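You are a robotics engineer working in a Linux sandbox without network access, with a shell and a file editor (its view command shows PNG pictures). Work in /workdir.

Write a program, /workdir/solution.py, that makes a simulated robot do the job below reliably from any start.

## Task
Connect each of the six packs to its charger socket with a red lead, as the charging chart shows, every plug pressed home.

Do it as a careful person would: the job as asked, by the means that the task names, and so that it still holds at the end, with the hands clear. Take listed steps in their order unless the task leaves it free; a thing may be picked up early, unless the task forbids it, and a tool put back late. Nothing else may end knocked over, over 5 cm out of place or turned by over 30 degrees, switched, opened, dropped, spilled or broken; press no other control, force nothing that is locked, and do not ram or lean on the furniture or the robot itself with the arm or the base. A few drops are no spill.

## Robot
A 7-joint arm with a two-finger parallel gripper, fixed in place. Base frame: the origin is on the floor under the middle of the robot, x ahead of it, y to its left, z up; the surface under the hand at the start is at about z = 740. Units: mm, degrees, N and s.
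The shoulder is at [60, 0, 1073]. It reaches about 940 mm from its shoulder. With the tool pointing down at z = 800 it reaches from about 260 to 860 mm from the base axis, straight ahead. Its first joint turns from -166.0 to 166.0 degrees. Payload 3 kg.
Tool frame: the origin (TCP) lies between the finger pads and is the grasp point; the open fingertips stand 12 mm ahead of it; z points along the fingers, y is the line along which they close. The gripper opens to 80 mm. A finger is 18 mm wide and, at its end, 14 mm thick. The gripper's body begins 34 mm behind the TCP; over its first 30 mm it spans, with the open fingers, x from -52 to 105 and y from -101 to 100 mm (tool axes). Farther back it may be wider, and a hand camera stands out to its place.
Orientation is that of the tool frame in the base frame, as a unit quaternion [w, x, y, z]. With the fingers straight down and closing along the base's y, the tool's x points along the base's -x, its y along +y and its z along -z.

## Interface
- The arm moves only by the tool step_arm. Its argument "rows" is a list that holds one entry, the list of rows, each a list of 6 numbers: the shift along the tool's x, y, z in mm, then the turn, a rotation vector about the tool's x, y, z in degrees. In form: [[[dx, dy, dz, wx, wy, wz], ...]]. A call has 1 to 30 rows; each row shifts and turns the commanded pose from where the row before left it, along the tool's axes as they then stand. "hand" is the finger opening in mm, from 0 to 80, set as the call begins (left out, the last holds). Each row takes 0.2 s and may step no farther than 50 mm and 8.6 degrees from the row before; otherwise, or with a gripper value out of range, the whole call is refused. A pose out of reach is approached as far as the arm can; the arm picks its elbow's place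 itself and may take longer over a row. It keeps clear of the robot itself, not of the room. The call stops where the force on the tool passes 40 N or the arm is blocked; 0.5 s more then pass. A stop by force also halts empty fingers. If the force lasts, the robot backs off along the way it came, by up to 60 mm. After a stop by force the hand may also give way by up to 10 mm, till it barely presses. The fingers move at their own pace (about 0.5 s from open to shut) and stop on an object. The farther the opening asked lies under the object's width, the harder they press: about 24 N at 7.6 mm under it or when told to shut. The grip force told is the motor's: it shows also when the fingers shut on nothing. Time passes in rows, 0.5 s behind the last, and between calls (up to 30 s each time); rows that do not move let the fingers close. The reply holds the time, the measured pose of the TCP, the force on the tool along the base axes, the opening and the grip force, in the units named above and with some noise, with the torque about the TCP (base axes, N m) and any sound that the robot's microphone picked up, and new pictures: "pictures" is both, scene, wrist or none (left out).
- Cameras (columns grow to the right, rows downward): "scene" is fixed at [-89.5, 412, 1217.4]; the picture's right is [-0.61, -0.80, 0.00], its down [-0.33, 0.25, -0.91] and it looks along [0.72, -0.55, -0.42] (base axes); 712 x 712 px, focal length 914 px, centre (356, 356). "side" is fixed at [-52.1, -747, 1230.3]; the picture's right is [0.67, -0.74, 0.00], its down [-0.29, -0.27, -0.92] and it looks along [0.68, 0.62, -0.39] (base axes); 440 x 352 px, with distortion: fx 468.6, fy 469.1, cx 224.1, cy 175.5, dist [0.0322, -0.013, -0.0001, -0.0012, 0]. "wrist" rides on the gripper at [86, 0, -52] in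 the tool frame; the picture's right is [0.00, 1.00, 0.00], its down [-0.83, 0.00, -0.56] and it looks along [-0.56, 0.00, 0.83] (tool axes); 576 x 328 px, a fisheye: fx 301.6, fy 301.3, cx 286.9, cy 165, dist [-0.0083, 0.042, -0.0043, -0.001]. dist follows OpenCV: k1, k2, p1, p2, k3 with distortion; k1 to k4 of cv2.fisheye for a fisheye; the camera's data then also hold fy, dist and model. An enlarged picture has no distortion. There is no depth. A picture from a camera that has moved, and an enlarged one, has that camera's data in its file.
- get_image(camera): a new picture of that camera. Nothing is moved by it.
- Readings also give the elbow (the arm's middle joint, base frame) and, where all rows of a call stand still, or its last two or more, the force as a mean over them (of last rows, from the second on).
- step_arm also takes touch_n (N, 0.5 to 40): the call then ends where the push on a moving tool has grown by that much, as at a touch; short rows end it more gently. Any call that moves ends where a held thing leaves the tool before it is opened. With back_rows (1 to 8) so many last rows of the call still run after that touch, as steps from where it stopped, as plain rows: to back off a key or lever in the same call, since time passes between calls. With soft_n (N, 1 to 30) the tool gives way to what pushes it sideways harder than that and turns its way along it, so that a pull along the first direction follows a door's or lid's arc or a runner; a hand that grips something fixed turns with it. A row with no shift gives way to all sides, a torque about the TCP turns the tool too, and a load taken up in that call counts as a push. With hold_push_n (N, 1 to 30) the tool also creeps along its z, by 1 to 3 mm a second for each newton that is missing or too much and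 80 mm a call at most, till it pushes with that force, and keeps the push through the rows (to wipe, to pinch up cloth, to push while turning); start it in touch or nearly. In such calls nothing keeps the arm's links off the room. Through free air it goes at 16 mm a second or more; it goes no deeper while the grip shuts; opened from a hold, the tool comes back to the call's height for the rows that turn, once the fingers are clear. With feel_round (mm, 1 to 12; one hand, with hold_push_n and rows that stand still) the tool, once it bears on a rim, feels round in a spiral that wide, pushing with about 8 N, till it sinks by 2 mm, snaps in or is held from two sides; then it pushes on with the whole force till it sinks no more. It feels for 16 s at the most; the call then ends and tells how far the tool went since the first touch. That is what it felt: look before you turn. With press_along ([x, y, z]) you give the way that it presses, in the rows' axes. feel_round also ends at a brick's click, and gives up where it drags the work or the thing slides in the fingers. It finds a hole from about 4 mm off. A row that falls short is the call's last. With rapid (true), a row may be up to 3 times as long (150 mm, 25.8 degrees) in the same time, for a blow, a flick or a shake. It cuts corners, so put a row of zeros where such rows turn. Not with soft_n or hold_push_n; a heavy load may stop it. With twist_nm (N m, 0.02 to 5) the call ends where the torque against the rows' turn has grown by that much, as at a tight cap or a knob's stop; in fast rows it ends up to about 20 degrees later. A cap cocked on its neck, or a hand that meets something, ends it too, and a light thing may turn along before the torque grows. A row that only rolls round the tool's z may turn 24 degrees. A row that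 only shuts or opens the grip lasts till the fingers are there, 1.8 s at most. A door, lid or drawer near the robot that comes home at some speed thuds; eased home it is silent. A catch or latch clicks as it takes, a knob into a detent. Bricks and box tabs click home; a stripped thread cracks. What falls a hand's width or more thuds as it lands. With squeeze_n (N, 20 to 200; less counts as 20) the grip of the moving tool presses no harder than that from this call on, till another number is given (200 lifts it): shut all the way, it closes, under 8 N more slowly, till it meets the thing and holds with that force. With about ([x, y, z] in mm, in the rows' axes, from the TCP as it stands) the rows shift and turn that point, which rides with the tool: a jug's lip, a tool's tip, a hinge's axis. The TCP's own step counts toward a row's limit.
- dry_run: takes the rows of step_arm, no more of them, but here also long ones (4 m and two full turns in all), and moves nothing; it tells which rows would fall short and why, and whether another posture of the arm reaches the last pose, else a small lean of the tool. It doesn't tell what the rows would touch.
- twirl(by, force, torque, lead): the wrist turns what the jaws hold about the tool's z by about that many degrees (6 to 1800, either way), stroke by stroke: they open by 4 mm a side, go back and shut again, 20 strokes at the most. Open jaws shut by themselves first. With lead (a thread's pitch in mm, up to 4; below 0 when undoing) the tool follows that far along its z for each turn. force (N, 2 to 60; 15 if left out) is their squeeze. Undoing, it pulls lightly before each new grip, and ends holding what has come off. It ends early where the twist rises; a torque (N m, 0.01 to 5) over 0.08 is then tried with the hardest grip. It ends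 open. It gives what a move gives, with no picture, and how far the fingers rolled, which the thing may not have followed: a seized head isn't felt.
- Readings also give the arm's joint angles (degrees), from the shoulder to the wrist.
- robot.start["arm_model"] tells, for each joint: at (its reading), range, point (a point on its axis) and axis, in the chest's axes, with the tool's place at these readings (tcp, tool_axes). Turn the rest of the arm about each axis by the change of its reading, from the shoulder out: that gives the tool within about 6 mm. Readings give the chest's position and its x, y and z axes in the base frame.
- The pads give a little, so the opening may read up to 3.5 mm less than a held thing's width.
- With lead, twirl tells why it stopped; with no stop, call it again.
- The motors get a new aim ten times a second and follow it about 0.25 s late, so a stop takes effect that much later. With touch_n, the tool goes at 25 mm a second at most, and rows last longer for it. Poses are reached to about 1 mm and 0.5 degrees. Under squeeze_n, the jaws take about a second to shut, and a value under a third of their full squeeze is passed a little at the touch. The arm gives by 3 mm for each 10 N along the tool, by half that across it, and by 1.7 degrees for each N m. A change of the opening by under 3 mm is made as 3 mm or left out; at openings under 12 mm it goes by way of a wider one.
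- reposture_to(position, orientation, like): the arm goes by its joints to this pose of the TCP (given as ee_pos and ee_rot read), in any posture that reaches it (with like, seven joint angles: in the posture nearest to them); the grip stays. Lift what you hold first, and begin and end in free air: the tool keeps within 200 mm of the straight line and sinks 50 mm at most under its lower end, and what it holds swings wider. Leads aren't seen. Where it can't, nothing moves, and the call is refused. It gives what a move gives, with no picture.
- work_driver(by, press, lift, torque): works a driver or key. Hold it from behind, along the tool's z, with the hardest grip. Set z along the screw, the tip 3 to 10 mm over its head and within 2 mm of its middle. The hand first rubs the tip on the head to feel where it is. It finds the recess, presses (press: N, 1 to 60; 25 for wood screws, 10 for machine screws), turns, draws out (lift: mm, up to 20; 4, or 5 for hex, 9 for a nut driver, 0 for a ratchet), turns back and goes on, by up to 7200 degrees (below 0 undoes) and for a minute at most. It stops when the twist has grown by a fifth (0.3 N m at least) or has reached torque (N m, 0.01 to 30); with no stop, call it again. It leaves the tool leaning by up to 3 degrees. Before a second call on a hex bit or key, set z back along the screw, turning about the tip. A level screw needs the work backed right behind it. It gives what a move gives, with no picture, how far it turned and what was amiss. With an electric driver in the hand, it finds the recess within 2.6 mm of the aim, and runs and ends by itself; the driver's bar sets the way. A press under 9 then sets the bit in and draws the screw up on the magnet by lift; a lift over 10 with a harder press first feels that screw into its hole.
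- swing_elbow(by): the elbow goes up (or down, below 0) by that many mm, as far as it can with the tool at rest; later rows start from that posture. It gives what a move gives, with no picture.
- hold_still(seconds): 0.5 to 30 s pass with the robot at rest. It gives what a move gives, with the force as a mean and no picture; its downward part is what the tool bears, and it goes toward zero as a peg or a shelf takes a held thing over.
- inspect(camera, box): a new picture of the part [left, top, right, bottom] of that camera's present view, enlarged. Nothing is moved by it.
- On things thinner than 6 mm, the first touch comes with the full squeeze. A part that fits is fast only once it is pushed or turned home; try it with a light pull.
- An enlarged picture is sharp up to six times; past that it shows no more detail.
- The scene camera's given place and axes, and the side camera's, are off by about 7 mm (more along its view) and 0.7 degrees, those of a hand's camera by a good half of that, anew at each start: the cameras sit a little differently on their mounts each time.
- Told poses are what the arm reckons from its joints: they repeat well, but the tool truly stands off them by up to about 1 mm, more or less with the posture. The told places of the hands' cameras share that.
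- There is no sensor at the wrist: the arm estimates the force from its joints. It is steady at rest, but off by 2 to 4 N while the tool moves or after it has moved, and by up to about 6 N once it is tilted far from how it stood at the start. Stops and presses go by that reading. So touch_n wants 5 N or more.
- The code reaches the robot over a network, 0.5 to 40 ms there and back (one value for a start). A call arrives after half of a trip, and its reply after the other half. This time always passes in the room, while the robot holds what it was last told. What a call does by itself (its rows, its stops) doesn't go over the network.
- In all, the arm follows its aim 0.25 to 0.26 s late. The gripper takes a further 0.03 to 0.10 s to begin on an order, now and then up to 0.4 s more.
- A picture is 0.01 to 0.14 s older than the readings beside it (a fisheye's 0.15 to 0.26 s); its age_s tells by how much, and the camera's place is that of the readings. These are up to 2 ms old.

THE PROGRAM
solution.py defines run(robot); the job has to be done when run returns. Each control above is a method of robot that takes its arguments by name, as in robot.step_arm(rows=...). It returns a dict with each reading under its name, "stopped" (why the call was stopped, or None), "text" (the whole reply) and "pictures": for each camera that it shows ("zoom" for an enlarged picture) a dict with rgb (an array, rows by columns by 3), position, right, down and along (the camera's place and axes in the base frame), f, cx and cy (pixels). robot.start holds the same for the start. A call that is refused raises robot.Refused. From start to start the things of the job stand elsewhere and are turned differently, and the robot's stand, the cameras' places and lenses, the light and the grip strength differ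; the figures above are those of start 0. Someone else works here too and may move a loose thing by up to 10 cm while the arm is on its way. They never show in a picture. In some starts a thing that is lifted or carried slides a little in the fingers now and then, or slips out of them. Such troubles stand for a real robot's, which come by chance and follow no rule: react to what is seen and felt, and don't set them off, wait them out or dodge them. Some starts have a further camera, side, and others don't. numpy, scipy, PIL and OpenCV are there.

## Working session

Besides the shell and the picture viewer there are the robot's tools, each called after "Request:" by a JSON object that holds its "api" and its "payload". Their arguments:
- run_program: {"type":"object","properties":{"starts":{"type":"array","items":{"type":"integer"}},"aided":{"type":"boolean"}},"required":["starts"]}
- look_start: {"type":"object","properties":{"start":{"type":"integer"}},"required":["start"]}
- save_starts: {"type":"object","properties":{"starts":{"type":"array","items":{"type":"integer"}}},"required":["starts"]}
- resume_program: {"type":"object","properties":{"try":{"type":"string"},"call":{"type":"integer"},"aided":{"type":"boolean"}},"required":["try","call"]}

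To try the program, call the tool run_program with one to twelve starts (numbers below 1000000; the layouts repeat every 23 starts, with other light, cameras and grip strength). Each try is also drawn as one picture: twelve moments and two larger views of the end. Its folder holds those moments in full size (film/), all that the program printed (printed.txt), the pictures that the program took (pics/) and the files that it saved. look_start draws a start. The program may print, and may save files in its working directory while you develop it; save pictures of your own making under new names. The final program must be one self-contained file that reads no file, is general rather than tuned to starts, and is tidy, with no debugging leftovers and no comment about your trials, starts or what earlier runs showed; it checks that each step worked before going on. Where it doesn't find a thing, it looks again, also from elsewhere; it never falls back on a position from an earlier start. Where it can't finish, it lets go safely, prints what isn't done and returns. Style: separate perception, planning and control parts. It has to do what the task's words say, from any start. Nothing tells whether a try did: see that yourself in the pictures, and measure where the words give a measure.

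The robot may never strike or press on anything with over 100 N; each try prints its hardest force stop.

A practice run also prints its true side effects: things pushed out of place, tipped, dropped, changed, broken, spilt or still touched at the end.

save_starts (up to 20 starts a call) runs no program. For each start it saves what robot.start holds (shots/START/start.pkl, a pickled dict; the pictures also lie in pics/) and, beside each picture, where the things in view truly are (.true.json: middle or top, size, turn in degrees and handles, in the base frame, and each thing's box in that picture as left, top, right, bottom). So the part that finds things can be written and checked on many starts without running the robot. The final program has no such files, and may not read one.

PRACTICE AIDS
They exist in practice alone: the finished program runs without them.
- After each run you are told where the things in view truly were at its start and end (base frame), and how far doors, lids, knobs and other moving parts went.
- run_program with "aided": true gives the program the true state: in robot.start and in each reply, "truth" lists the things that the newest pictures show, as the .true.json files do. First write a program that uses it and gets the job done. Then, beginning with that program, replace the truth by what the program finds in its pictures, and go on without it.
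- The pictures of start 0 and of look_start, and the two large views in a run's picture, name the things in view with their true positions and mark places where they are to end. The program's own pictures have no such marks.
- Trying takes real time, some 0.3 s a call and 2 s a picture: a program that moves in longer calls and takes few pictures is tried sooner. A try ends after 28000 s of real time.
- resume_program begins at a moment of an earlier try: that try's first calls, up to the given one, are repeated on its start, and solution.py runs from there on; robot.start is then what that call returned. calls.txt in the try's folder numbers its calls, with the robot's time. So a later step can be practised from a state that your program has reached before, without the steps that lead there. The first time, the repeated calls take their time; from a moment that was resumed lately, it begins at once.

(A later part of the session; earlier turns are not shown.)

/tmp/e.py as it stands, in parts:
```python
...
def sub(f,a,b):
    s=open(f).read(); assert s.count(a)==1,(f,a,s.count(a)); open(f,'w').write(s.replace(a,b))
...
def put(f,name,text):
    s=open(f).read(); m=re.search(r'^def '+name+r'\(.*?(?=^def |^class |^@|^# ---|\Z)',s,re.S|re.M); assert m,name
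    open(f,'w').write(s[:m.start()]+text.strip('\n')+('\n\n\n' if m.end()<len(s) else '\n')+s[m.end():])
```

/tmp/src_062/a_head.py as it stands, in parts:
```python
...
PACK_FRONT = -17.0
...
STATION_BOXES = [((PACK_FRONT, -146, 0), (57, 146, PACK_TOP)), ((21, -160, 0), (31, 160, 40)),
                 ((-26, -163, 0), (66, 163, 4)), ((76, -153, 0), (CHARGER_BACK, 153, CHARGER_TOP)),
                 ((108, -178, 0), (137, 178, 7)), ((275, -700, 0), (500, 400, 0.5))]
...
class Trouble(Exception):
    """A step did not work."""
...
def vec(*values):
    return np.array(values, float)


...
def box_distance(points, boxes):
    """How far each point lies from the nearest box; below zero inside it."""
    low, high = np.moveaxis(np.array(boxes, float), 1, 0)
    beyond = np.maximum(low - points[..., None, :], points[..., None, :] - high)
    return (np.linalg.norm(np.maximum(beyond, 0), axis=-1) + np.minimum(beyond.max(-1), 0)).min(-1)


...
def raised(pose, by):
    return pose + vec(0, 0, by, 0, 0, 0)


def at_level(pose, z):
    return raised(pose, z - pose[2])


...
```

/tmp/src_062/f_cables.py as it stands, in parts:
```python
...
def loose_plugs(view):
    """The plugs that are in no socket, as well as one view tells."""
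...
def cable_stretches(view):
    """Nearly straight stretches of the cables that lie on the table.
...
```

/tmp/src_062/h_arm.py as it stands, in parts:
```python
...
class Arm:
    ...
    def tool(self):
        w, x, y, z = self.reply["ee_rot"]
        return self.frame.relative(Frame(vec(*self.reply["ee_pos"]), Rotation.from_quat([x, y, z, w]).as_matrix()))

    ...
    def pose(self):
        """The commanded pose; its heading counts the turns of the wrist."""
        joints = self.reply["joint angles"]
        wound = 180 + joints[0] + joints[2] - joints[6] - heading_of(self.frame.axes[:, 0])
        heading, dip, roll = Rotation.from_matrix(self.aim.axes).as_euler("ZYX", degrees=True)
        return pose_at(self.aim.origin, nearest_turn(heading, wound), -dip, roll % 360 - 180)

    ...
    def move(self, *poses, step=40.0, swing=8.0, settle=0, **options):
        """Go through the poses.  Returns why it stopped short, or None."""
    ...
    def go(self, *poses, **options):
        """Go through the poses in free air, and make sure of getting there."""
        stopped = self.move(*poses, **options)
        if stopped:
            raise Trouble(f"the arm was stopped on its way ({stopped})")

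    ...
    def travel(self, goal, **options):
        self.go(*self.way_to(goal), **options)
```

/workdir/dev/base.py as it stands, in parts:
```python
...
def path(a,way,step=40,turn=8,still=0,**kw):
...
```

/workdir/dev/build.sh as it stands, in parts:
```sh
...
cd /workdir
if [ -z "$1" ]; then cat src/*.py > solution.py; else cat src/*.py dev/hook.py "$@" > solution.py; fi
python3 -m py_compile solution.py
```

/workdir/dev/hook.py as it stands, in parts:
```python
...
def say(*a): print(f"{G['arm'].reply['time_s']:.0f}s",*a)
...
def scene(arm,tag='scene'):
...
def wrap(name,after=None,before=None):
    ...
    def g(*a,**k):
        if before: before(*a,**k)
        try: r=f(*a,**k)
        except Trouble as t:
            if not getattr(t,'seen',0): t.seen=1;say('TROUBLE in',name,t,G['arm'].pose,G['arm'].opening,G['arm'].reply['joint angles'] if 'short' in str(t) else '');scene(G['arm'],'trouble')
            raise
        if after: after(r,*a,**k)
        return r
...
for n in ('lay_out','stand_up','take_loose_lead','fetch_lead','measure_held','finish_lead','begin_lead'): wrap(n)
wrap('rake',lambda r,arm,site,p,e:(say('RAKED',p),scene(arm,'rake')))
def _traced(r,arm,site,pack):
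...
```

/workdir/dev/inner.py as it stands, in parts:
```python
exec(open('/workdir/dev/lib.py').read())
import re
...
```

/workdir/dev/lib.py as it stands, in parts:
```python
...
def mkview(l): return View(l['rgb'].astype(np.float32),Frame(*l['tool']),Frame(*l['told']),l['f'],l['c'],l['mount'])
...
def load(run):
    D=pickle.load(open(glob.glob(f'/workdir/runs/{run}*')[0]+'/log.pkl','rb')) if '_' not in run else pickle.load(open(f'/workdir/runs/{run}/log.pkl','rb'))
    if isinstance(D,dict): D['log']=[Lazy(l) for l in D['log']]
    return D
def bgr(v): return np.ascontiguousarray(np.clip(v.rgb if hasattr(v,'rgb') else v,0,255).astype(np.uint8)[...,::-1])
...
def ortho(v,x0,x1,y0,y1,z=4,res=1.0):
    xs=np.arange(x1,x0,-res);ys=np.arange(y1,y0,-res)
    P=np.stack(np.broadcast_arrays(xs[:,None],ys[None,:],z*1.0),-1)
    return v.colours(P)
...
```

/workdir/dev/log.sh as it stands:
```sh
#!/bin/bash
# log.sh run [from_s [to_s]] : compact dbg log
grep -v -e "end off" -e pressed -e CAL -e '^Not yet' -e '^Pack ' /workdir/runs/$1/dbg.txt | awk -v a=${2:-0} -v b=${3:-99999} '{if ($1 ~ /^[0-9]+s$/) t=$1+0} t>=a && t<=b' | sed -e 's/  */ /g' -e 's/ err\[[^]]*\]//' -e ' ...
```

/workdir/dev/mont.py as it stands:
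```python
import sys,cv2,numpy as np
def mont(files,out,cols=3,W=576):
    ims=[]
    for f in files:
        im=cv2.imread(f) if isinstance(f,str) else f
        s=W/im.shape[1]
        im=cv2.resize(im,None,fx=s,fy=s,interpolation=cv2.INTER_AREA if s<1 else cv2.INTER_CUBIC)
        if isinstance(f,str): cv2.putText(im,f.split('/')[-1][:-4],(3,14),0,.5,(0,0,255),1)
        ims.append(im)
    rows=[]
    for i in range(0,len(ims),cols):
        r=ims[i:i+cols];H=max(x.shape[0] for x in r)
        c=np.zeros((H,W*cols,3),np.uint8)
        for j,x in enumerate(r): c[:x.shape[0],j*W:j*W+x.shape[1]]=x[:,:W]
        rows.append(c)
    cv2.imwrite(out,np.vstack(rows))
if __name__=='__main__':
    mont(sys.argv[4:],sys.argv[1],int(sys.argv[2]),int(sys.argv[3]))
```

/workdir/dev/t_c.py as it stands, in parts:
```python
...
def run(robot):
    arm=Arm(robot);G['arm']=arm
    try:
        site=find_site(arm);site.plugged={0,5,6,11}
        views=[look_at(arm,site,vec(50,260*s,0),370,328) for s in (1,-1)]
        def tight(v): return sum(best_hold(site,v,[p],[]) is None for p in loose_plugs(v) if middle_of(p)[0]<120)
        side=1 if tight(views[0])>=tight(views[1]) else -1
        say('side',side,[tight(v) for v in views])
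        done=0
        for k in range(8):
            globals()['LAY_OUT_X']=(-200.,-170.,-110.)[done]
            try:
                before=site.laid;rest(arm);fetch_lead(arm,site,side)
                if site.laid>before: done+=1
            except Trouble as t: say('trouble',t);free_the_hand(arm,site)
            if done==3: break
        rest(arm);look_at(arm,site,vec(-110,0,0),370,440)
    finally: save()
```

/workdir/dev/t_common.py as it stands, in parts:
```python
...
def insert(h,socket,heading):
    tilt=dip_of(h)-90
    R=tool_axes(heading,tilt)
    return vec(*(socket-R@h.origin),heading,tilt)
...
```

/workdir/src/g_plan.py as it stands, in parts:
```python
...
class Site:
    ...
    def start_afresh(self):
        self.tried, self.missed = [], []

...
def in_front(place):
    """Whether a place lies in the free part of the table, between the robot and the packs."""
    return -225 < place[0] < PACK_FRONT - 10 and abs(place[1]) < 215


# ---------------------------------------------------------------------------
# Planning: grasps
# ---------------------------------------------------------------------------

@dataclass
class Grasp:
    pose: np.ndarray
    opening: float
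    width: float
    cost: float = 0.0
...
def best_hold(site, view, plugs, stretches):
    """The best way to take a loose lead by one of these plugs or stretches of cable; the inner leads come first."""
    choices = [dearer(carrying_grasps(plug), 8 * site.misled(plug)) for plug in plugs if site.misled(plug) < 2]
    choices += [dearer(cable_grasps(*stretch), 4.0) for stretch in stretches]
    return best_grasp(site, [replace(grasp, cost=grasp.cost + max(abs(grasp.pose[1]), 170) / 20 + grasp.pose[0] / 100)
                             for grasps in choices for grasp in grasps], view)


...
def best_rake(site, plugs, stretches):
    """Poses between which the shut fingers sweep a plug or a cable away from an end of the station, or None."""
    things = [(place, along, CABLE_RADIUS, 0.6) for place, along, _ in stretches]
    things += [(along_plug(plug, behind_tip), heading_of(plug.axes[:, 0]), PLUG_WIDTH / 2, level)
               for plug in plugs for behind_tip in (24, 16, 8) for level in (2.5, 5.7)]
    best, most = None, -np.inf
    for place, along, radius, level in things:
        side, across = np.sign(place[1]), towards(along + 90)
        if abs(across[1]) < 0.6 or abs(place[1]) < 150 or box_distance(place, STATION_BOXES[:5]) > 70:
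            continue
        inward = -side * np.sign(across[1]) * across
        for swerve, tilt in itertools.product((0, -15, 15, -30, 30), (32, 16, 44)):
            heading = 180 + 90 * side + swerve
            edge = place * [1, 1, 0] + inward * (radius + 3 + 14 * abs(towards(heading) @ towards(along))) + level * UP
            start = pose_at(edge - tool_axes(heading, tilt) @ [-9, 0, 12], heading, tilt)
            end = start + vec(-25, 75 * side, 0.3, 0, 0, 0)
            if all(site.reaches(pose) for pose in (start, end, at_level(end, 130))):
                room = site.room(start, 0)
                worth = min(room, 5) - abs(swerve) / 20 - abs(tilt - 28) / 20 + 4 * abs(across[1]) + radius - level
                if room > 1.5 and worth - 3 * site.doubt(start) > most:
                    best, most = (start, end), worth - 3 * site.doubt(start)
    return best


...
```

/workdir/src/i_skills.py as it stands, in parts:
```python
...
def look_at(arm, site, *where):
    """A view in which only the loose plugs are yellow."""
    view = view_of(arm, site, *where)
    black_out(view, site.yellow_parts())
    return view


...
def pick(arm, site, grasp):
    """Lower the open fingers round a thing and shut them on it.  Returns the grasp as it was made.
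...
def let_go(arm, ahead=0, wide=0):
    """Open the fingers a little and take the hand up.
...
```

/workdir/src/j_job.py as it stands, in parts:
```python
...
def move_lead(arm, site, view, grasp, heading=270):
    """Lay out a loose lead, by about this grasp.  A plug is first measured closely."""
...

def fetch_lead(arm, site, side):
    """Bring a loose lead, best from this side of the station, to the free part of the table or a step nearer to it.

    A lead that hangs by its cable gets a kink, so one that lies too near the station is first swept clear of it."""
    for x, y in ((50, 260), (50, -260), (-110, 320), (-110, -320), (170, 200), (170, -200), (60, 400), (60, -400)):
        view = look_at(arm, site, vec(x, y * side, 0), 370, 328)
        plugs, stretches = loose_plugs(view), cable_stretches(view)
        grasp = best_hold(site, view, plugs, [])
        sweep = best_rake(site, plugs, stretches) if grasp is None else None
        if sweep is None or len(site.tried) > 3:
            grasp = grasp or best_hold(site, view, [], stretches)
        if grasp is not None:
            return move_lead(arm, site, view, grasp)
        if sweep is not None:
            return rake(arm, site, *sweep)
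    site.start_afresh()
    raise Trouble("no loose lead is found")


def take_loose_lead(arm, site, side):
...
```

Request:
{"api": "run_program", "payload": {"starts": [130,115,117,124,264,148,250,108], "aided": false}}

```text
start 130: the program ran to its end; ended at 350 s after 227 calls; force stops 0; side effects: none; picture: runs/063_start130/film.png
truly, at the start (base frame, mm): charging lead middle [603.0, 138.0, 743.0]; yellow plug middle [699.0, 120.0, 745.0], turned -93.0 degrees; yellow plug middle [494.0, 132.0, 745.0], turned -93.0 degrees; charging lead middle [550.0, 210.0, 743.0]; yellow plug middle [651.0, 226.0, 745.0], turned -81.0 degrees; yellow plug middle [448.0, 195.0, 745.0], turned -81.0 degrees; charging lead middle [576.0, 283.0, 743.0]; yellow plug middle [678.0, 285.0, 745.0], turned -89.0 degrees; yellow plug middle [472.0, 280.0, 745.0], turned -89.0 degrees; charging lead middle [533.0, -257.0, 747.0]; yellow plug middle [430.0, -266.0, 745.0], turned -84.0 degrees; charging lead middle [648.0, -280.0, 751.0]; yellow plug middle [751.0, -285.0, 745.0], turned -93.0 degrees; yellow plug middle [545.0, -274.0, 745.0], turned -93.0 degrees; charging lead middle [614.0, -347.0, 743.0]; yellow plug middle [717.0, -341.0, 745.0], turned -87.0 degrees
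truly, at the end (base frame, mm): charging lead middle [336.0, -7.0, 752.0]; yellow plug middle [293.0, -92.0, 748.0], turned 155.0 degrees; yellow plug middle [351.0, 101.0, 746.0], turned 167.0 degrees; charging lead middle [327.0, 32.0, 743.0]; yellow plug middle [334.0, 136.0, 745.0], turned -3.0 degrees; yellow plug middle [320.0, -72.0, 745.0], turned -4.0 degrees; charging lead middle [317.0, -11.0, 749.0]; yellow plug middle [318.0, 94.0, 750.0], turned 1.0 degrees; yellow plug middle [318.0, -117.0, 747.0], turned 3.0 degrees; charging lead middle [308.0, 13.0, 753.0]; yellow plug middle [277.0, 111.0, 745.0], turned 15.0 degrees; yellow plug middle [345.0, -84.0, 759.0], turned 23.0 degrees; charging lead middle [303.0, -9.0, 763.0]; yellow plug middle [298.0, 94.0, 748.0], turned 5.0 degrees; yellow plug middle [305.0, -112.0, 757.0], turned -2.0 degrees; charging lead middle [308.0, 34.0, 764.0]

start 115: the program ran to its end; ended at 237 s after 134 calls; force stops 0; side effects: none; picture: runs/063_start115/film.png
truly, at the start (base frame, mm): charging lead middle [659.0, 33.0, 754.0]; yellow plug middle [756.0, 3.0, 745.0], turned -104.0 degrees; yellow plug middle [556.0, 52.0, 745.0], turned -104.0 degrees; charging lead middle [640.0, 85.0, 743.0]; yellow plug middle [741.0, 65.0, 745.0], turned -101.0 degrees; yellow plug middle [539.0, 105.0, 745.0], turned -101.0 degrees; charging lead middle [550.0, 155.0, 743.0]; yellow plug middle [652.0, 168.0, 745.0], turned -83.0 degrees; yellow plug middle [447.0, 143.0, 745.0], turned -83.0 degrees; charging lead middle [697.0, -328.0, 744.0]; yellow plug middle [799.0, -318.0, 745.0], turned -85.0 degrees; yellow plug middle [594.0, -335.0, 745.0], turned -85.0 degrees; charging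 lead middle [562.0, -371.0, 743.0]; yellow plug middle [660.0, -405.0, 745.0], turned -109.0 degrees; yellow plug middle [465.0, -336.0, 745.0], turned -109.0 degrees; charging lead middle [629.0, -461.0, 743.0]
truly, at the end (base frame, mm): charging lead middle [420.0, -158.0, 753.0]; yellow plug middle [409.0, -261.0, 745.0], turned 179.0 degrees; yellow plug middle [422.0, -51.0, 745.0], turned 177.0 degrees; charging lead middle [640.0, 85.0, 743.0]; yellow plug middle [741.0, 65.0, 745.0], turned -101.0 degrees; yellow plug middle [539.0, 105.0, 745.0], turned -101.0 degrees; charging lead middle [550.0, 155.0, 743.0]; yellow plug middle [652.0, 168.0, 745.0], turned -83.0 degrees; yellow plug middle [447.0, 143.0, 745.0], turned -83.0 degrees; charging lead middle [338.0, -159.0, 748.0]; yellow plug middle [347.0, -261.0, 745.0], turned -176.0 degrees; yellow plug middle [331.0, -56.0, 750.0], turned -175.0 degrees; charging lead middle [339.0, -17.0, 743.0]; yellow plug middle [360.0, -122.0, 745.0], turned -176.0 degrees; yellow plug middle [300.0, 76.0, 745.0], turned -152.0 degrees; charging lead middle [315.0, -163.0, 743.0]

start 117: the program ran to its end; ended at 177 s after 101 calls; force stops 1, the hardest at 40 N; side effects: none; picture: runs/063_start117/film.png
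truly, at the start (base frame, mm): charging lead middle [659.0, 98.0, 743.0]; yellow plug middle [762.0, 89.0, 745.0], turned -95.0 degrees; yellow plug middle [557.0, 106.0, 745.0], turned -95.0 degrees; charging lead middle [676.0, 155.0, 743.0]; yellow plug middle [779.0, 153.0, 745.0], turned -91.0 degrees; yellow plug middle [573.0, 157.0, 745.0], turned -91.0 degrees; charging lead middle [538.0, 191.0, 743.0]; yellow plug middle [638.0, 166.0, 745.0], turned -104.0 degrees; yellow plug middle [438.0, 216.0, 745.0], turned -104.0 degrees; charging lead middle [675.0, -265.0, 747.0]; yellow plug middle [564.0, -281.0, 745.0], turned -76.0 degrees; charging lead middle [697.0, -323.0, 743.0]; yellow plug middle [799.0, -309.0, 745.0], turned -82.0 degrees; yellow plug middle [595.0, -338.0, 745.0], turned -82.0 degrees; charging lead middle [567.0, -390.0, 743.0]; yellow plug middle [669.0, -403.0, 745.0], turned -97.0 degrees
truly, at the end (base frame, mm): charging lead middle [371.0, -98.0, 743.0]; yellow plug middle [361.0, -200.0, 745.0], turned 173.0 degrees; yellow plug middle [375.0, 6.0, 745.0], turned 179.0 degrees; charging lead middle [406.0, -109.0, 743.0]; yellow plug middle [411.0, -5.0, 745.0], turned -2.0 degrees; yellow plug middle [401.0, -213.0, 745.0], turned -1.0 degrees; charging lead middle [464.0, -108.0, 743.0]; yellow plug middle [459.0, -212.0, 745.0], turned 179.0 degrees; yellow plug middle [470.0, -4.0, 745.0], turned 178.0 degrees; charging lead middle [675.0, -265.0, 747.0]; yellow plug middle [764.0, -230.0, 745.0], turned -75.0 degrees; yellow plug middle [564.0, -281.0, 745.0], turned -76.0 degrees; charging lead middle [697.0, -323.0, 743.0]; yellow plug middle [799.0, -309.0, 745.0], turned -82.0 degrees; yellow plug middle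 [595.0, -338.0, 745.0], turned -82.0 degrees; charging lead middle [567.0, -390.0, 743.0]

start 124: the program ran to its end; ended at 172 s after 98 calls; force stops 1, the hardest at 40 N; side effects: none; picture: runs/063_start124/film.png
truly, at the start (base frame, mm): charging lead middle [748.0, 78.0, 743.0]; yellow plug middle [855.0, 42.0, 745.0], turned -105.0 degrees; yellow plug middle [656.0, 97.0, 745.0], turned -104.0 degrees; charging lead middle [646.0, 146.0, 743.0]; yellow plug middle [745.0, 176.0, 745.0], turned -74.0 degrees; yellow plug middle [548.0, 115.0, 745.0], turned -72.0 degrees; charging lead middle [812.0, 195.0, 743.0]; yellow plug middle [905.0, 153.0, 745.0], turned -115.0 degrees; yellow plug middle [717.0, 235.0, 745.0], turned -112.0 degrees; charging lead middle [780.0, -275.0, 744.0]; yellow plug middle [873.0, -239.0, 745.0], turned -83.0 degrees; yellow plug middle [668.0, -263.0, 745.0], turned -83.0 degrees; charging lead middle [747.0, -342.0, 743.0]; yellow plug middle [850.0, -341.0, 745.0], turned -90.0 degrees; yellow plug middle [644.0, -342.0, 745.0], turned -90.0 degrees; charging lead middle [745.0, -395.0, 743.0]
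truly, at the end (base frame, mm): charging lead middle [504.0, -128.0, 743.0]; yellow plug middle [510.0, -16.0, 745.0], turned 0.0 degrees; yellow plug middle [509.0, -222.0, 745.0], turned -1.0 degrees; charging lead middle [421.0, -96.0, 743.0]; yellow plug middle [427.0, 7.0, 745.0], turned -2.0 degrees; yellow plug middle [407.0, -197.0, 745.0], turned -10.0 degrees; charging lead middle [812.0, 195.0, 743.0]; yellow plug middle [905.0, 153.0, 745.0], turned -115.0 degrees; yellow plug middle [717.0, 235.0, 745.0], turned -112.0 degrees; charging lead middle [780.0, -275.0, 744.0]; yellow plug middle [873.0, -239.0, 745.0], turned -83.0 degrees; yellow plug middle [668.0, -263.0, 745.0], turned -83.0 degrees; charging lead middle [747.0, -342.0, 743.0]; yellow plug middle [850.0, -341.0, 745.0], turned -90.0 degrees; yellow plug middle [644.0, -342.0, 745.0], turned -90.0 degrees; charging lead middle [745.0, -395.0, 743.0]

start 264: the program ran to its end; ended at 205 s after 120 calls; force stops 0; side effects: none; picture: runs/063_start264/film.png
truly, at the start (base frame, mm): charging lead middle [698.0, 170.0, 746.0]; yellow plug middle [786.0, 124.0, 745.0], turned -107.0 degrees; yellow plug middle [589.0, 185.0, 745.0], turned -107.0 degrees; charging lead middle [603.0, 273.0, 743.0]; yellow plug middle [706.0, 284.0, 745.0], turned -84.0 degrees; yellow plug middle [501.0, 262.0, 745.0], turned -84.0 degrees; charging lead middle [707.0, 336.0, 743.0]; yellow plug middle [809.0, 345.0, 745.0], turned -85.0 degrees; yellow plug middle [604.0, 328.0, 745.0], turned -85.0 degrees; charging lead middle [603.0, -201.0, 744.0]; yellow plug middle [706.0, -188.0, 746.0], turned -83.0 degrees; yellow plug middle [500.0, -213.0, 745.0], turned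 -84.0 degrees; charging lead middle [663.0, -227.0, 744.0]; yellow plug middle [766.0, -232.0, 745.0], turned -92.0 degrees; yellow plug middle [559.0, -217.0, 746.0], turned -97.0 degrees; charging lead middle [638.0, -289.0, 743.0]
truly, at the end (base frame, mm): charging lead middle [443.0, -1.0, 746.0]; yellow plug middle [452.0, 100.0, 745.0], turned 9.0 degrees; yellow plug middle [462.0, -111.0, 745.0], turned -1.0 degrees; charging lead middle [374.0, -9.0, 743.0]; yellow plug middle [380.0, 95.0, 745.0], turned -2.0 degrees; yellow plug middle [369.0, -113.0, 745.0], turned -2.0 degrees; charging lead middle [405.0, -9.0, 743.0]; yellow plug middle [410.0, 94.0, 745.0], turned -2.0 degrees; yellow plug middle [400.0, -113.0, 745.0], turned -3.0 degrees; charging lead middle [603.0, -201.0, 744.0]; yellow plug middle [706.0, -188.0, 746.0], turned -83.0 degrees; yellow plug middle [500.0, -213.0, 745.0], turned -84.0 degrees; charging lead middle [663.0, -227.0, 744.0]; yellow plug middle [766.0, -232.0, 745.0], turned -92.0 degrees; yellow plug middle [559.0, -217.0, 746.0], turned -97.0 degrees; charging lead middle [638.0, -289.0, 743.0]

start 148: the program ran to its end; ended at 170 s after 100 calls; force stops 0; side effects: none; picture: runs/063_start148/film.png
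truly, at the start (base frame, mm): charging lead middle [380.0, 454.0, 746.0]; yellow plug middle [457.0, 522.0, 745.0], turned -48.0 degrees; yellow plug middle [304.0, 384.0, 745.0], turned -48.0 degrees; charging lead middle [457.0, 507.0, 750.0]; yellow plug middle [537.0, 565.0, 745.0], turned -46.0 degrees; yellow plug middle [388.0, 423.0, 745.0], turned -46.0 degrees; charging lead middle [338.0, 563.0, 743.0]; yellow plug middle [392.0, 651.0, 745.0], turned -31.0 degrees; yellow plug middle [285.0, 475.0, 745.0], turned -31.0 degrees; charging lead middle [738.0, 259.0, 744.0]; yellow plug middle [820.0, 328.0, 745.0], turned -49.0 degrees; yellow plug middle [664.0, 194.0, 745.0], turned -49.0 degrees; charging lead middle [743.0, 197.0, 743.0]; yellow plug middle [819.0, 266.0, 745.0], turned -47.0 degrees; yellow plug middle [667.0, 127.0, 745.0], turned -47.0 degrees; charging lead middle [687.0, 111.0, 747.0]
truly, at the end (base frame, mm): charging lead middle [374.0, 152.0, 746.0]; yellow plug middle [305.0, 228.0, 745.0], turned 43.0 degrees; yellow plug middle [445.0, 76.0, 745.0], turned 43.0 degrees; charging lead middle [426.0, 212.0, 748.0]; yellow plug middle [365.0, 294.0, 745.0], turned 47.0 degrees; yellow plug middle [510.0, 140.0, 745.0], turned 43.0 degrees; charging lead middle [338.0, 563.0, 743.0]; yellow plug middle [392.0, 651.0, 745.0], turned -31.0 degrees; yellow plug middle [285.0, 475.0, 745.0], turned -31.0 degrees; charging lead middle [738.0, 259.0, 744.0]; yellow plug middle [820.0, 328.0, 745.0], turned -49.0 degrees; yellow plug middle [664.0, 194.0, 745.0], turned -49.0 degrees; charging lead middle [743.0, 197.0, 743.0]; yellow plug middle [819.0, 266.0, 745.0], turned -47.0 degrees; yellow plug middle [667.0, 127.0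, 745.0], turned -47.0 degrees; charging lead middle [687.0, 111.0, 747.0]

start 250: the program ran to its end; ended at 371 s after 225 calls; force stops 0; side effects: none; picture: runs/063_start250/film.png
truly, at the start (base frame, mm): charging lead middle [703.0, 227.0, 743.0]; yellow plug middle [802.0, 255.0, 745.0], turned -74.0 degrees; yellow plug middle [604.0, 198.0, 745.0], turned -74.0 degrees; charging lead middle [569.0, 234.0, 743.0]; yellow plug middle [665.0, 270.0, 745.0], turned -70.0 degrees; yellow plug middle [472.0, 198.0, 745.0], turned -70.0 degrees; charging lead middle [626.0, 335.0, 743.0]; yellow plug middle [725.0, 365.0, 745.0], turned -73.0 degrees; yellow plug middle [528.0, 306.0, 745.0], turned -73.0 degrees; charging lead middle [637.0, -166.0, 743.0]; yellow plug middle [730.0, -129.0, 745.0], turned -76.0 degrees; yellow plug middle [530.0, -179.0, 745.0], turned -76.0 degrees; charging lead middle [608.0, -223.0, 743.0]; yellow plug middle [710.0, -215.0, 745.0], turned -85.0 degrees; yellow plug middle [505.0, -231.0, 745.0], turned -85.0 degrees; charging lead middle [625.0, -307.0, 743.0]
truly, at the end (base frame, mm): charging lead middle [302.0, 26.0, 748.0]; yellow plug middle [314.0, -71.0, 748.0], turned -176.0 degrees; yellow plug middle [295.0, 122.0, 751.0], turned 178.0 degrees; charging lead middle [310.0, 72.0, 743.0]; yellow plug middle [328.0, -30.0, 745.0], turned -169.0 degrees; yellow plug middle [289.0, 174.0, 745.0], turned -168.0 degrees; charging lead middle [320.0, 79.0, 745.0]; yellow plug middle [329.0, 183.0, 745.0], turned -3.0 degrees; yellow plug middle [305.0, -23.0, 746.0], turned -9.0 degrees; charging lead middle [350.0, 14.0, 748.0]; yellow plug middle [275.0, 83.0, 754.0], turned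 38.0 degrees; yellow plug middle [417.0, -71.0, 745.0], turned 48.0 degrees; charging lead middle [339.0, 26.0, 753.0]; yellow plug middle [310.0, 124.0, 759.0], turned 19.0 degrees; yellow plug middle [360.0, -77.0, 748.0], turned 9.0 degrees; charging lead middle [310.0, 56.0, 751.0]

start 108: the program ran to its end; ended at 208 s after 120 calls; force stops 0; side effects: none; picture: runs/063_start108/film.png
truly, at the start (base frame, mm): charging lead middle [326.0, 638.0, 746.0]; yellow plug middle [417.0, 664.0, 745.0], turned -62.0 degrees; yellow plug middle [236.0, 565.0, 745.0], turned -61.0 degrees; charging lead middle [259.0, 674.0, 743.0]; yellow plug middle [334.0, 745.0, 745.0], turned -46.0 degrees; yellow plug middle [185.0, 603.0, 745.0], turned -46.0 degrees; charging lead middle [178.0, 682.0, 743.0]; yellow plug middle [249.0, 756.0, 745.0], turned -44.0 degrees; yellow plug middle [107.0, 607.0, 745.0], turned -44.0 degrees; charging lead middle [605.0, 429.0, 753.0]; yellow plug middle [684.0, 504.0, 745.0], turned -43.0 degrees; yellow plug middle [544.0, 353.0, 745.0], turned -43.0 degrees; charging lead middle [600.0, 360.0, 743.0]; yellow plug middle [658.0, 443.0, 745.0], turned -37.0 degrees; yellow plug middle [535.0, 278.0, 745.0], turned -37.0 degrees; charging lead middle [643.0, 306.0, 743.0]
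truly, at the end (base frame, mm): charging lead middle [272.0, 346.0, 745.0]; yellow plug middle [215.0, 426.0, 745.0], turned 50.0 degrees; yellow plug middle [367.0, 280.0, 745.0], turned 44.0 degrees; charging lead middle [236.0, 292.0, 743.0]; yellow plug middle [166.0, 367.0, 745.0], turned 43.0 degrees; yellow plug middle [308.0, 216.0, 745.0], turned 44.0 degrees; charging lead middle [258.0, 314.0, 743.0]; yellow plug middle [188.0, 390.0, 745.0], turned 44.0 degrees; yellow plug middle [329.0, 237.0, 745.0], turned 43.0 degrees; charging lead middle [605.0, 429.0, 753.0]; yellow plug middle [684.0, 504.0, 745.0], turned -43.0 degrees; charging lead middle [600.0, 360.0, 743.0]; yellow plug middle [658.0, 443.0, 745.0], turned -37.0 degrees; yellow plug middle [535.0, 278.0, 745.0], turned -37.0 degrees; charging lead middle [643.0, 306.0, 743.0]; yellow plug middle [707.0, 387.0, 745.0], turned -38.0 degrees
```

```bash
cd /workdir; for s in 130 115 117 124 264 148 250 108; do echo "== $s"; dev/log.sh 063_start$s | tr '\n' ' ' | sed 's/plug \[/\n [/g' | grep -i -e rake -e side -e trouble -e STOP -e ' w [2-5]\b' | cut -c1-260 | head -6; done; python3 - <<'E'
exec(open('/workdir/dev/lib.py').read())
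ims=[]
for s in (130,115,264,250,108):
    L=load(f'063_start{s}')['log']
    for i,l in enumerate(L):
        if l['tag']=='rake':
            for x in ([y for y in L[:i] if y['tag']=='fetch_lead'][-1],[y for y in L[i:] if y['tag']=='fetch_lead'][0]):
                v=mkview(x);sd=1 if v.tool.origin[1]>0 else -1
                im=bgr(ortho(v,-90,330,*((100,380) if sd>0 else (-380,-100))));cv2.putText(im,f"{s} {x['t']:.0f}",(3,18),0,.6,(255,0,0),2);ims.append(im)
mont(ims,'v/a.png',8,190)
E
```

```text
== 130
 32s side 1 [1, 1] 49s 
 [-70 238 5] h-171 p-0 r3  | 59s pick [-62 239 14 188 12 0] w 16 67s STOP go set_down it fell short [-200 41 191 270 4 -0][2 1 -1] 16.0 | 67s !lay_out the arm was stopped on 67s trouble the arm was stopped on its way (it fell short) 68s STOP free_the_hand run 
 [-45 323 5] h-179 p-1 r2  | 98s pick [-37 324 14 181 13 0] w 16 108s STOP go set_down it fell short [-200 39 190 270 4 -0][2 0 -0] 16.0 | 108s !lay_out the arm was stopped on 108s trouble the arm was stopped on its way (it fell short) 109s STOP free_the_hand 
 [169 238 5] h29 p0 r180  | 180s pick [162 234 14 388 12 0] w 16 192s STOP go set_down it fell short [-199 44 192 270 3 0] [-0 -1 -1] 16.0 | 192s !lay_out the arm was stopped on 192s trouble the arm was stopped on its way (it fell short) 193s STOP free_the_han
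 [-89 -223 5] h-174 p-1 r-0  | 227s pick [-80 -222 14 185 13 0] w 16 238s STOP go set_down it fell short [-200 42 192 270 4 -0][1 0 -0] 16.0 | 238s !lay_out the arm was stopped on 238s trouble the arm was stopped on its way (it fell short) 239s STOP free_the_h
 [25 -230 6] h177 p-2 r0  | 275s pick [34 -231 14 182 13 0] w 16 287s STOP go set_down it fell short [-199 42 191 269 4 0] [1 0 -0] 16.0 | 287s !lay_out the arm was stopped on 287s trouble the arm was stopped on its way (it fell short) 288s STOP free_the_hand 
== 115
 31s side -1 [0, 1] 48s 
 [140 -262 6] h-20 p-0 r-180  | 55s pick [132 -259 12 340 0 0] w 16 68s STOP go set_down it fell short [-200 30 179 270 0 0] [-2 1 -2] 15.9 | 68s !lay_out the arm was stopped on 68s trouble the arm was stopped on its way (it fell short) 98s 
== 117
 31s side 1 [1, 1] 52s 
 [3 250 5] h179 p-1 r1  | 108s pick [12 249 14 178 12 0] w 16 122s STOP set_down lay_out stopped in row 7: the force on [-167 -110 14 270 12 0] [-0 0 1] 16.1 146s 
== 124
 31s side 1 [1, 1] 48s 
 [-70 208 5] h-162 p-1 r-1  | 54s STOP come_down pick stopped in row 4: the force on th[-72 209 12 191 1 -0] [0 -0 -1] 23.8 | 56s pick [-72 207 12 191 1 0] w 16 90s 
== 264
 31s side 1 [1, 1] 48s 
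 [34 321 5] h-175 p-1 r2  | 96s pick [43 322 14 184 13 0] w 16 138s RAKED [4 168 17 270 44 0] 158s RAKED [2 192 17 270 32 0] 171s 
== 148
 31s side 1 [1, 0] 49s 
== 250
 31s side 1 [1, 1] 51s 
 [146 263 5] h21 p-1 r178  | 61s pick [138 260 14 386 12 0] w 15 73s STOP go set_down it fell short [-200 29 179 270 5 0] [-1 0 0] 15.9 | 73s !lay_out the arm was stopped on 73s trouble the arm was stopped on its way (it fell short) 74s STOP free_the_hand run 
 [8 299 5] h-164 p-1 r0  | 104s pick [17 301 14 196 13 0] w 15 114s STOP go set_down it fell short [-199 29 180 270 5 -0][-0 -0 0] 15.9 | 114s !lay_out the arm was stopped on 114s trouble the arm was stopped on its way (it fell short) 115s STOP free_the_hand r
 [283 248 5] h16 p-1 r-180  | 148s pick [275 245 14 370 12 0] w 15 161s STOP go set_down it fell short [-200 33 180 270 4 0] [-0 -0 1] 15.8 | 161s !lay_out the arm was stopped on 161s trouble the arm was stopped on its way (it fell short) 162s STOP free_the_ha
 [-14 -237 5] h-175 p-1 r-1  | 197s pick [-17 -240 17 184 1 -12] w 15 211s STOP go set_down it fell short [-199 -92 60 270 0 -11[-1 -0 -1] 15.9 | 211s !lay_out the arm was stopped on 211s trouble the arm was stopped on its way (it fell short) 248s 
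 [2 -317 6] h-177 p1 r-11  | 300s pick [11 -317 13 182 11 0] w 15 313s STOP go set_down it fell short [-199 29 180 269 4 -0][1 1 -0] 15.9 | 313s !lay_out the arm was stopped on 313s trouble the arm was stopped on its way (it fell short) 314s STOP free_the_hand
== 108
 32s side 1 [1, 1] 52s 
 [-63 297 6] h-179 p-1 r-0  | 104s pick [-55 297 14 181 12 0] w 16 143s RAKED [154 171 14 270 16 0] 163s RAKED [59 184 15 270 32 0] 176s 
```

View /workdir/v/a.png

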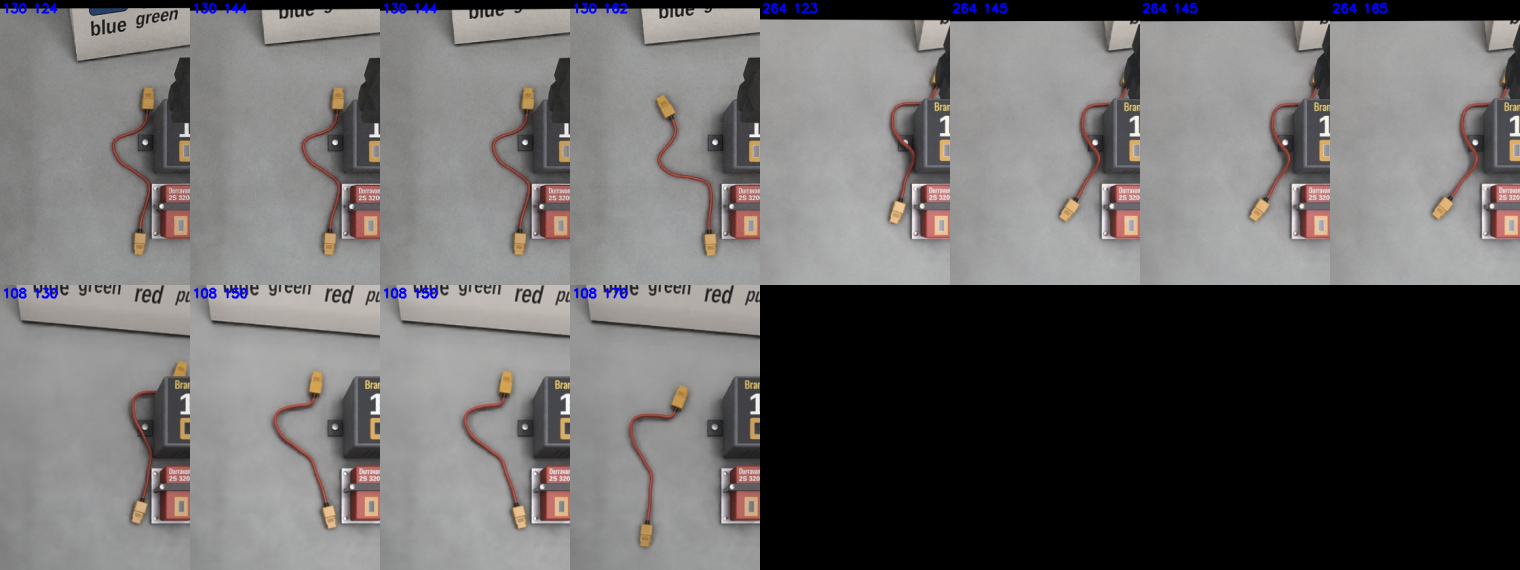

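```bash
cd /workdir; python3 - <<'E'
import sys; sys.path.insert(0,'dev')
from e import *
put('src/j_job.py','fetch_lead','''
def fetch_lead(arm, site, side):
    """Bring a loose lead, best from this side of the station, to the free part of the table or a step nearer to it.

    A lead that is carried by its cable gets a kink, so one that lies too near the station is first moved off it."""
    for x, y in ((50, 260), (50, -260), (-110, 320), (-110, -320), (170, 200), (170, -200), (60, 400), (60, -400)):
        view = look_at(arm, site, vec(x, y * side, 0), 370, 328)
        plugs, stretches = loose_plugs(view), cable_stretches(view)
        grasp = best_hold(site, view, plugs, []) or best_hold(site, view, [], stretches)
        if grasp is not None and grasp.plug is None and beside_station(grasp.pose[:3]) and len(site.tried) < 4:
            return drag(arm, site, grasp)
        if grasp is not None:
            return move_lead(arm, site, view, grasp)
        start = best_rake(site, plugs, stretches)
        if start is not None:
            return rake(arm, site, start)
    site.start_afresh()
    raise Trouble("no loose lead is found")
''')
put('src/i_skills.py','rake','''
def drag(arm, site, grasp):
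    """Pinch a cable beside the station and pull its lead along the table, away from it."""
    pick(arm, site, grasp)
    arm.go(raised(grasp.pose, 3), raised(off_station(grasp.pose), 3), step=8)
    let_go(arm)


def rake(arm, site, start):
    """Bring the shut fingers down beside the station and sweep a plug or a cable away from it."""
    site.tried.append(start)
    end = off_station(start)
    arm.travel(at_level(end, 130), hand=0)
    arm.go(at_level(0.8 * start + 0.2 * end, 70), raised(start, 14), step=12)
    arm.move(start, step=4, touch_n=7)
    arm.go(at_level(end, arm.pose[2] + 0.3), step=8)
    arm.go(at_level(end, 130), step=20)
''')
sub('src/g_plan.py','''    return -225 < place[0] < PACK_FRONT - 10 and abs(place[1]) < 215
''','''    return -225 < place[0] < PACK_FRONT - 10 and abs(place[1]) < 215


def beside_station(place):
    """Whether a place lies close to either end of the station."""
    return abs(place[1]) > 150 and box_distance(place, STATION_BOXES[:5]) < 70


def off_station(pose):
    """Where a hand beside the station takes a lead, so that there is room round its plugs."""
    return pose + vec(-25, 75 * np.sign(pose[1]), 0, 0, 0, 0)
''')
sub('src/g_plan.py','''    """Poses between which the shut fingers sweep a plug or a cable away from an end of the station, or None."""''','''    """The pose from which the shut fingers sweep a plug or a cable away from an end of the station, or None."""''')
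sub('src/g_plan.py','''        if abs(across[1]) < 0.6 or abs(place[1]) < 150 or box_distance(place, STATION_BOXES[:5]) > 70:''','''        if abs(across[1]) < 0.6 or not beside_station(place):''')
sub('src/g_plan.py','''            end = start + vec(-25, 75 * side, 0.3, 0, 0, 0)
''','''            end = off_station(start)
''')
sub('src/g_plan.py','best, most = (start, end), worth','best, most = start, worth')
sub('dev/hook.py',"wrap('rake',lambda r,arm,site,p,e:(say('RAKED',p),scene(arm,'rake')))","wrap('rake',lambda r,arm,site,p:(say('RAKED',p),scene(arm,'rake')))\nwrap('drag',lambda r,arm,site,g:(say('DRAGGED',g.pose),scene(arm,'rake')))")
sub('dev/t_c.py',"side=1 if tight(views[0])>=tight(views[1]) else -1","side=-1 if arm.frame.origin[1]<-80 or abs(arm.frame.origin[1]-302)<10 else 1")
sub('dev/t_c.py',"(-200.,-170.,-110.)","(-155.,-135.,-95.)")
E
dev/build.sh dev/t_c.py
```

```text
(no output)
```

Request:
{"api": "run_program", "payload": {"starts": [117,124,264,130], "aided": false}}

```text
start 117: the program ran to its end; ended at 216 s after 131 calls; force stops 0; side effects: none; picture: runs/064_start117/film.png
truly, at the start (base frame, mm): charging lead middle [659.0, 98.0, 743.0]; yellow plug middle [762.0, 89.0, 745.0], turned -95.0 degrees; yellow plug middle [557.0, 106.0, 745.0], turned -95.0 degrees; charging lead middle [676.0, 155.0, 743.0]; yellow plug middle [779.0, 153.0, 745.0], turned -91.0 degrees; yellow plug middle [573.0, 157.0, 745.0], turned -91.0 degrees; charging lead middle [538.0, 191.0, 743.0]; yellow plug middle [638.0, 166.0, 745.0], turned -104.0 degrees; yellow plug middle [438.0, 216.0, 745.0], turned -104.0 degrees; charging lead middle [675.0, -265.0, 747.0]; yellow plug middle [564.0, -281.0, 745.0],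 turned -76.0 degrees; charging lead middle [697.0, -323.0, 743.0]; yellow plug middle [799.0, -309.0, 745.0], turned -82.0 degrees; yellow plug middle [595.0, -338.0, 745.0], turned -82.0 degrees; charging lead middle [567.0, -390.0, 743.0]; yellow plug middle [669.0, -403.0, 745.0], turned -97.0 degrees
truly, at the end (base frame, mm): charging lead middle [659.0, 98.0, 743.0]; yellow plug middle [762.0, 89.0, 745.0], turned -95.0 degrees; yellow plug middle [557.0, 106.0, 745.0], turned -95.0 degrees; charging lead middle [676.0, 155.0, 743.0]; yellow plug middle [779.0, 153.0, 745.0], turned -91.0 degrees; yellow plug middle [573.0, 157.0, 745.0], turned -91.0 degrees; charging lead middle [538.0, 191.0, 743.0]; yellow plug middle [638.0, 166.0, 745.0], turned -104.0 degrees; yellow plug middle [438.0, 216.0, 745.0], turned -104.0 degrees; charging lead middle [486.0, -100.0, 747.0]; yellow plug middle [476.0, -3.0, 745.0], turned -4.0 degrees; yellow plug middle [474.0, -212.0, 745.0], turned 0.0 degrees; charging lead middle [411.0, -107.0, 743.0]; yellow plug middle [406.0, -4.0, 745.0], turned 2.0 degrees; yellow plug middle [414.0, -212.0, 745.0], turned 0.0 degrees; charging lead middle [430.0, -107.0, 743.0]

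start 124: the program ran to its end; ended at 187 s after 114 calls; force stops 0; side effects: none; picture: runs/064_start124/film.png
truly, at the start (base frame, mm): charging lead middle [748.0, 78.0, 743.0]; yellow plug middle [855.0, 42.0, 745.0], turned -105.0 degrees; yellow plug middle [656.0, 97.0, 745.0], turned -104.0 degrees; charging lead middle [646.0, 146.0, 743.0]; yellow plug middle [745.0, 176.0, 745.0], turned -74.0 degrees; yellow plug middle [548.0, 115.0, 745.0], turned -72.0 degrees; charging lead middle [812.0, 195.0, 743.0]; yellow plug middle [905.0, 153.0, 745.0], turned -115.0 degrees; yellow plug middle [717.0, 235.0, 745.0], turned -112.0 degrees; charging lead middle [780.0, -275.0, 744.0]; yellow plug middle [873.0, -239.0, 745.0], turned -83.0 degrees; yellow plug middle [668.0, -263.0, 745.0], turned -83.0 degrees; charging lead middle [747.0, -342.0, 743.0]; yellow plug middle [850.0, -341.0, 745.0], turned -90.0 degrees; yellow plug middle [644.0, -342.0, 745.0], turned -90.0 degrees; charging lead middle [745.0, -395.0, 743.0]
truly, at the end (base frame, mm): charging lead middle [748.0, 78.0, 743.0]; yellow plug middle [855.0, 42.0, 745.0], turned -105.0 degrees; yellow plug middle [656.0, 97.0, 745.0], turned -104.0 degrees; charging lead middle [646.0, 146.0, 743.0]; yellow plug middle [745.0, 176.0, 745.0], turned -74.0 degrees; yellow plug middle [548.0, 115.0, 745.0], turned -72.0 degrees; charging lead middle [812.0, 195.0, 743.0]; yellow plug middle [905.0, 153.0, 745.0], turned -115.0 degrees; yellow plug middle [717.0, 235.0, 745.0], turned -112.0 degrees; charging lead middle [557.0, -108.0, 744.0]; yellow plug middle [567.0, -6.0, 745.0], turned -21.0 degrees; yellow plug middle [524.0, -211.0, 745.0], turned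 4.0 degrees; charging lead middle [461.0, -107.0, 743.0]; yellow plug middle [456.0, -4.0, 745.0], turned 3.0 degrees; yellow plug middle [463.0, -211.0, 745.0], turned 0.0 degrees; charging lead middle [480.0, -108.0, 743.0]

start 264: the program ran to its end; ended at 161 s after 98 calls; force stops 0; side effects: none; picture: runs/064_start264/film.png
truly, at the start (base frame, mm): charging lead middle [698.0, 170.0, 746.0]; yellow plug middle [786.0, 124.0, 745.0], turned -107.0 degrees; yellow plug middle [589.0, 185.0, 745.0], turned -107.0 degrees; charging lead middle [603.0, 273.0, 743.0]; yellow plug middle [706.0, 284.0, 745.0], turned -84.0 degrees; yellow plug middle [501.0, 262.0, 745.0], turned -84.0 degrees; charging lead middle [707.0, 336.0, 743.0]; yellow plug middle [809.0, 345.0, 745.0], turned -85.0 degrees; yellow plug middle [604.0, 328.0, 745.0], turned -85.0 degrees; charging lead middle [603.0, -201.0, 744.0]; yellow plug middle [706.0, -188.0, 746.0], turned -83.0 degrees; yellow plug middle [500.0, -213.0, 745.0], turned -84.0 degrees; charging lead middle [663.0, -227.0, 744.0]; yellow plug middle [766.0, -232.0, 745.0], turned -92.0 degrees; yellow plug middle [559.0, -217.0, 746.0], turned -97.0 degrees; charging lead middle [638.0, -289.0, 743.0]
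truly, at the end (base frame, mm): charging lead middle [698.0, 170.0, 746.0]; yellow plug middle [786.0, 124.0, 745.0], turned -107.0 degrees; yellow plug middle [589.0, 185.0, 745.0], turned -107.0 degrees; charging lead middle [479.0, -9.0, 743.0]; yellow plug middle [483.0, 95.0, 745.0], turned -1.0 degrees; yellow plug middle [474.0, -113.0, 745.0], turned -2.0 degrees; charging lead middle [707.0, 336.0, 743.0]; yellow plug middle [809.0, 345.0, 745.0], turned -85.0 degrees; yellow plug middle [604.0, 328.0, 745.0], turned -85.0 degrees; charging lead middle [603.0, -201.0, 744.0]; yellow plug middle [706.0, -188.0, 746.0], turned -83.0 degrees; yellow plug middle [500.0, -213.0, 745.0], turned -84.0 degrees; charging lead middle [663.0, -227.0, 744.0]; yellow plug middle [766.0, -232.0, 745.0], turned -92.0 degrees; yellow plug middle [559.0, -217.0, 746.0], turned -97.0 degrees; charging lead middle [638.0, -289.0, 743.0]

start 130: the program ran to its end; ended at 171 s after 102 calls; force stops 0; side effects: none; picture: runs/064_start130/film.png
truly, at the start (base frame, mm): charging lead middle [603.0, 138.0, 743.0]; yellow plug middle [699.0, 120.0, 745.0], turned -93.0 degrees; yellow plug middle [494.0, 132.0, 745.0], turned -93.0 degrees; charging lead middle [550.0, 210.0, 743.0]; yellow plug middle [651.0, 226.0, 745.0], turned -81.0 degrees; yellow plug middle [448.0, 195.0, 745.0], turned -81.0 degrees; charging lead middle [576.0, 283.0, 743.0]; yellow plug middle [678.0, 285.0, 745.0], turned -89.0 degrees; yellow plug middle [472.0, 280.0, 745.0], turned -89.0 degrees; charging lead middle [533.0, -257.0, 747.0]; yellow plug middle [430.0, -266.0, 745.0], turned -84.0 degrees; charging lead middle [648.0, -280.0, 751.0]; yellow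 plug middle [751.0, -285.0, 745.0], turned -93.0 degrees; yellow plug middle [545.0, -274.0, 745.0], turned -93.0 degrees; charging lead middle [614.0, -347.0, 743.0]; yellow plug middle [717.0, -341.0, 745.0], turned -87.0 degrees
truly, at the end (base frame, mm): charging lead middle [603.0, 138.0, 743.0]; yellow plug middle [699.0, 120.0, 745.0], turned -93.0 degrees; yellow plug middle [494.0, 132.0, 745.0], turned -93.0 degrees; charging lead middle [429.0, -58.0, 743.0]; yellow plug middle [434.0, 46.0, 745.0], turned -1.0 degrees; yellow plug middle [423.0, -162.0, 745.0], turned -2.0 degrees; charging lead middle [576.0, 283.0, 743.0]; yellow plug middle [678.0, 285.0, 745.0], turned -89.0 degrees; yellow plug middle [472.0, 280.0, 745.0], turned -89.0 degrees; charging lead middle [533.0, -257.0, 747.0]; yellow plug middle [635.0, -246.0, 745.0], turned -84.0 degrees; yellow plug middle [430.0, -266.0, 745.0], turned -84.0 degrees; charging lead middle [648.0, -280.0, 751.0]; yellow plug middle [751.0, -285.0, 745.0], turned -93.0 degrees; yellow plug middle [545.0, -274.0, 745.0], turned -93.0 degrees; charging lead middle [614.0, -347.0, 743.0]
```

```bash
cd /workdir; for s in 117 124 264 130; do echo "== $s" $(grep -e RAKED -e DRAGGED -e TROUBLE -e STOP -e pick runs/064_start$s/dbg.txt | sed -e 's/  */ /g' -e 's/\.[0-9]*//g' -e 's/ dz.*//' | cut -c1-70); done; python3 - <<'E'
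exec(open('/workdir/dev/lib.py').read())
ims=[]
for s in (117,124,264,130):
    L=load(f'064_start{s}')['log']
    for i,l in enumerate(L):
        if l['tag']=='rake':
            for x in ([y for y in L[:i] if y['tag']=='fetch_lead'][-1],[y for y in L[i:] if y['tag']=='fetch_lead'][0]):
                v=mkview(x);sd=1 if v.tool.origin[1]>0 else -1
                im=bgr(ortho(v,-90,330,*((100,380) if sd>0 else (-380,-100))));cv2.putText(im,f"{s} {x['t']:.0f}",(3,18),0,.6,(255,0,0),2);ims.append(im)
    im=bgr(ortho(mkview(L[-1]),-240,-20,-180,180));ims.append(np.ascontiguousarray(np.rot90(im)))
mont(ims,'v/a.png',8,190)
E
```

```text
== 117 53s pick [ 34 -243 14 188 12 0 ] w 16 96s pick [ -96 -285 14 172 12 0 ] w 16 136s pick [ 166 -175 14 82 20 0 ] w 3 144s DRAGGED [ 166 -175 14 82 20 0 ] 161s pick [ 149 -236 12 257 0 0 ] w 3 169s DRAGGED [ 149 -236 12 257 0 0 ] 189s pick [ -11 -231 14 150 13 0 ] w 16
== 124 51s pick [ 34 -248 14 180 13 0 ] w 16 95s pick [ 32 -303 14 180 13 0 ] w 16 133s pick [ 139 -187 12 283 0 0 ] w 3 140s DRAGGED [ 139 -187 12 283 0 0 ] 161s pick [ 39 -223 14 184 13 0 ] w 16
== 264 53s pick [-59 256 14 186 13 0 ] w 16 92s pick [-146 80 14 89 13 0 ] w 16 135s pick [-122 80 14 88 13 0 ] w 16
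== 130 56s pick [-62 239 14 188 12 0 ] w 16 98s pick [-148 79 14 89 13 0 ] w 16 143s pick [-122 80 14 88 13 0 ] w 16
```

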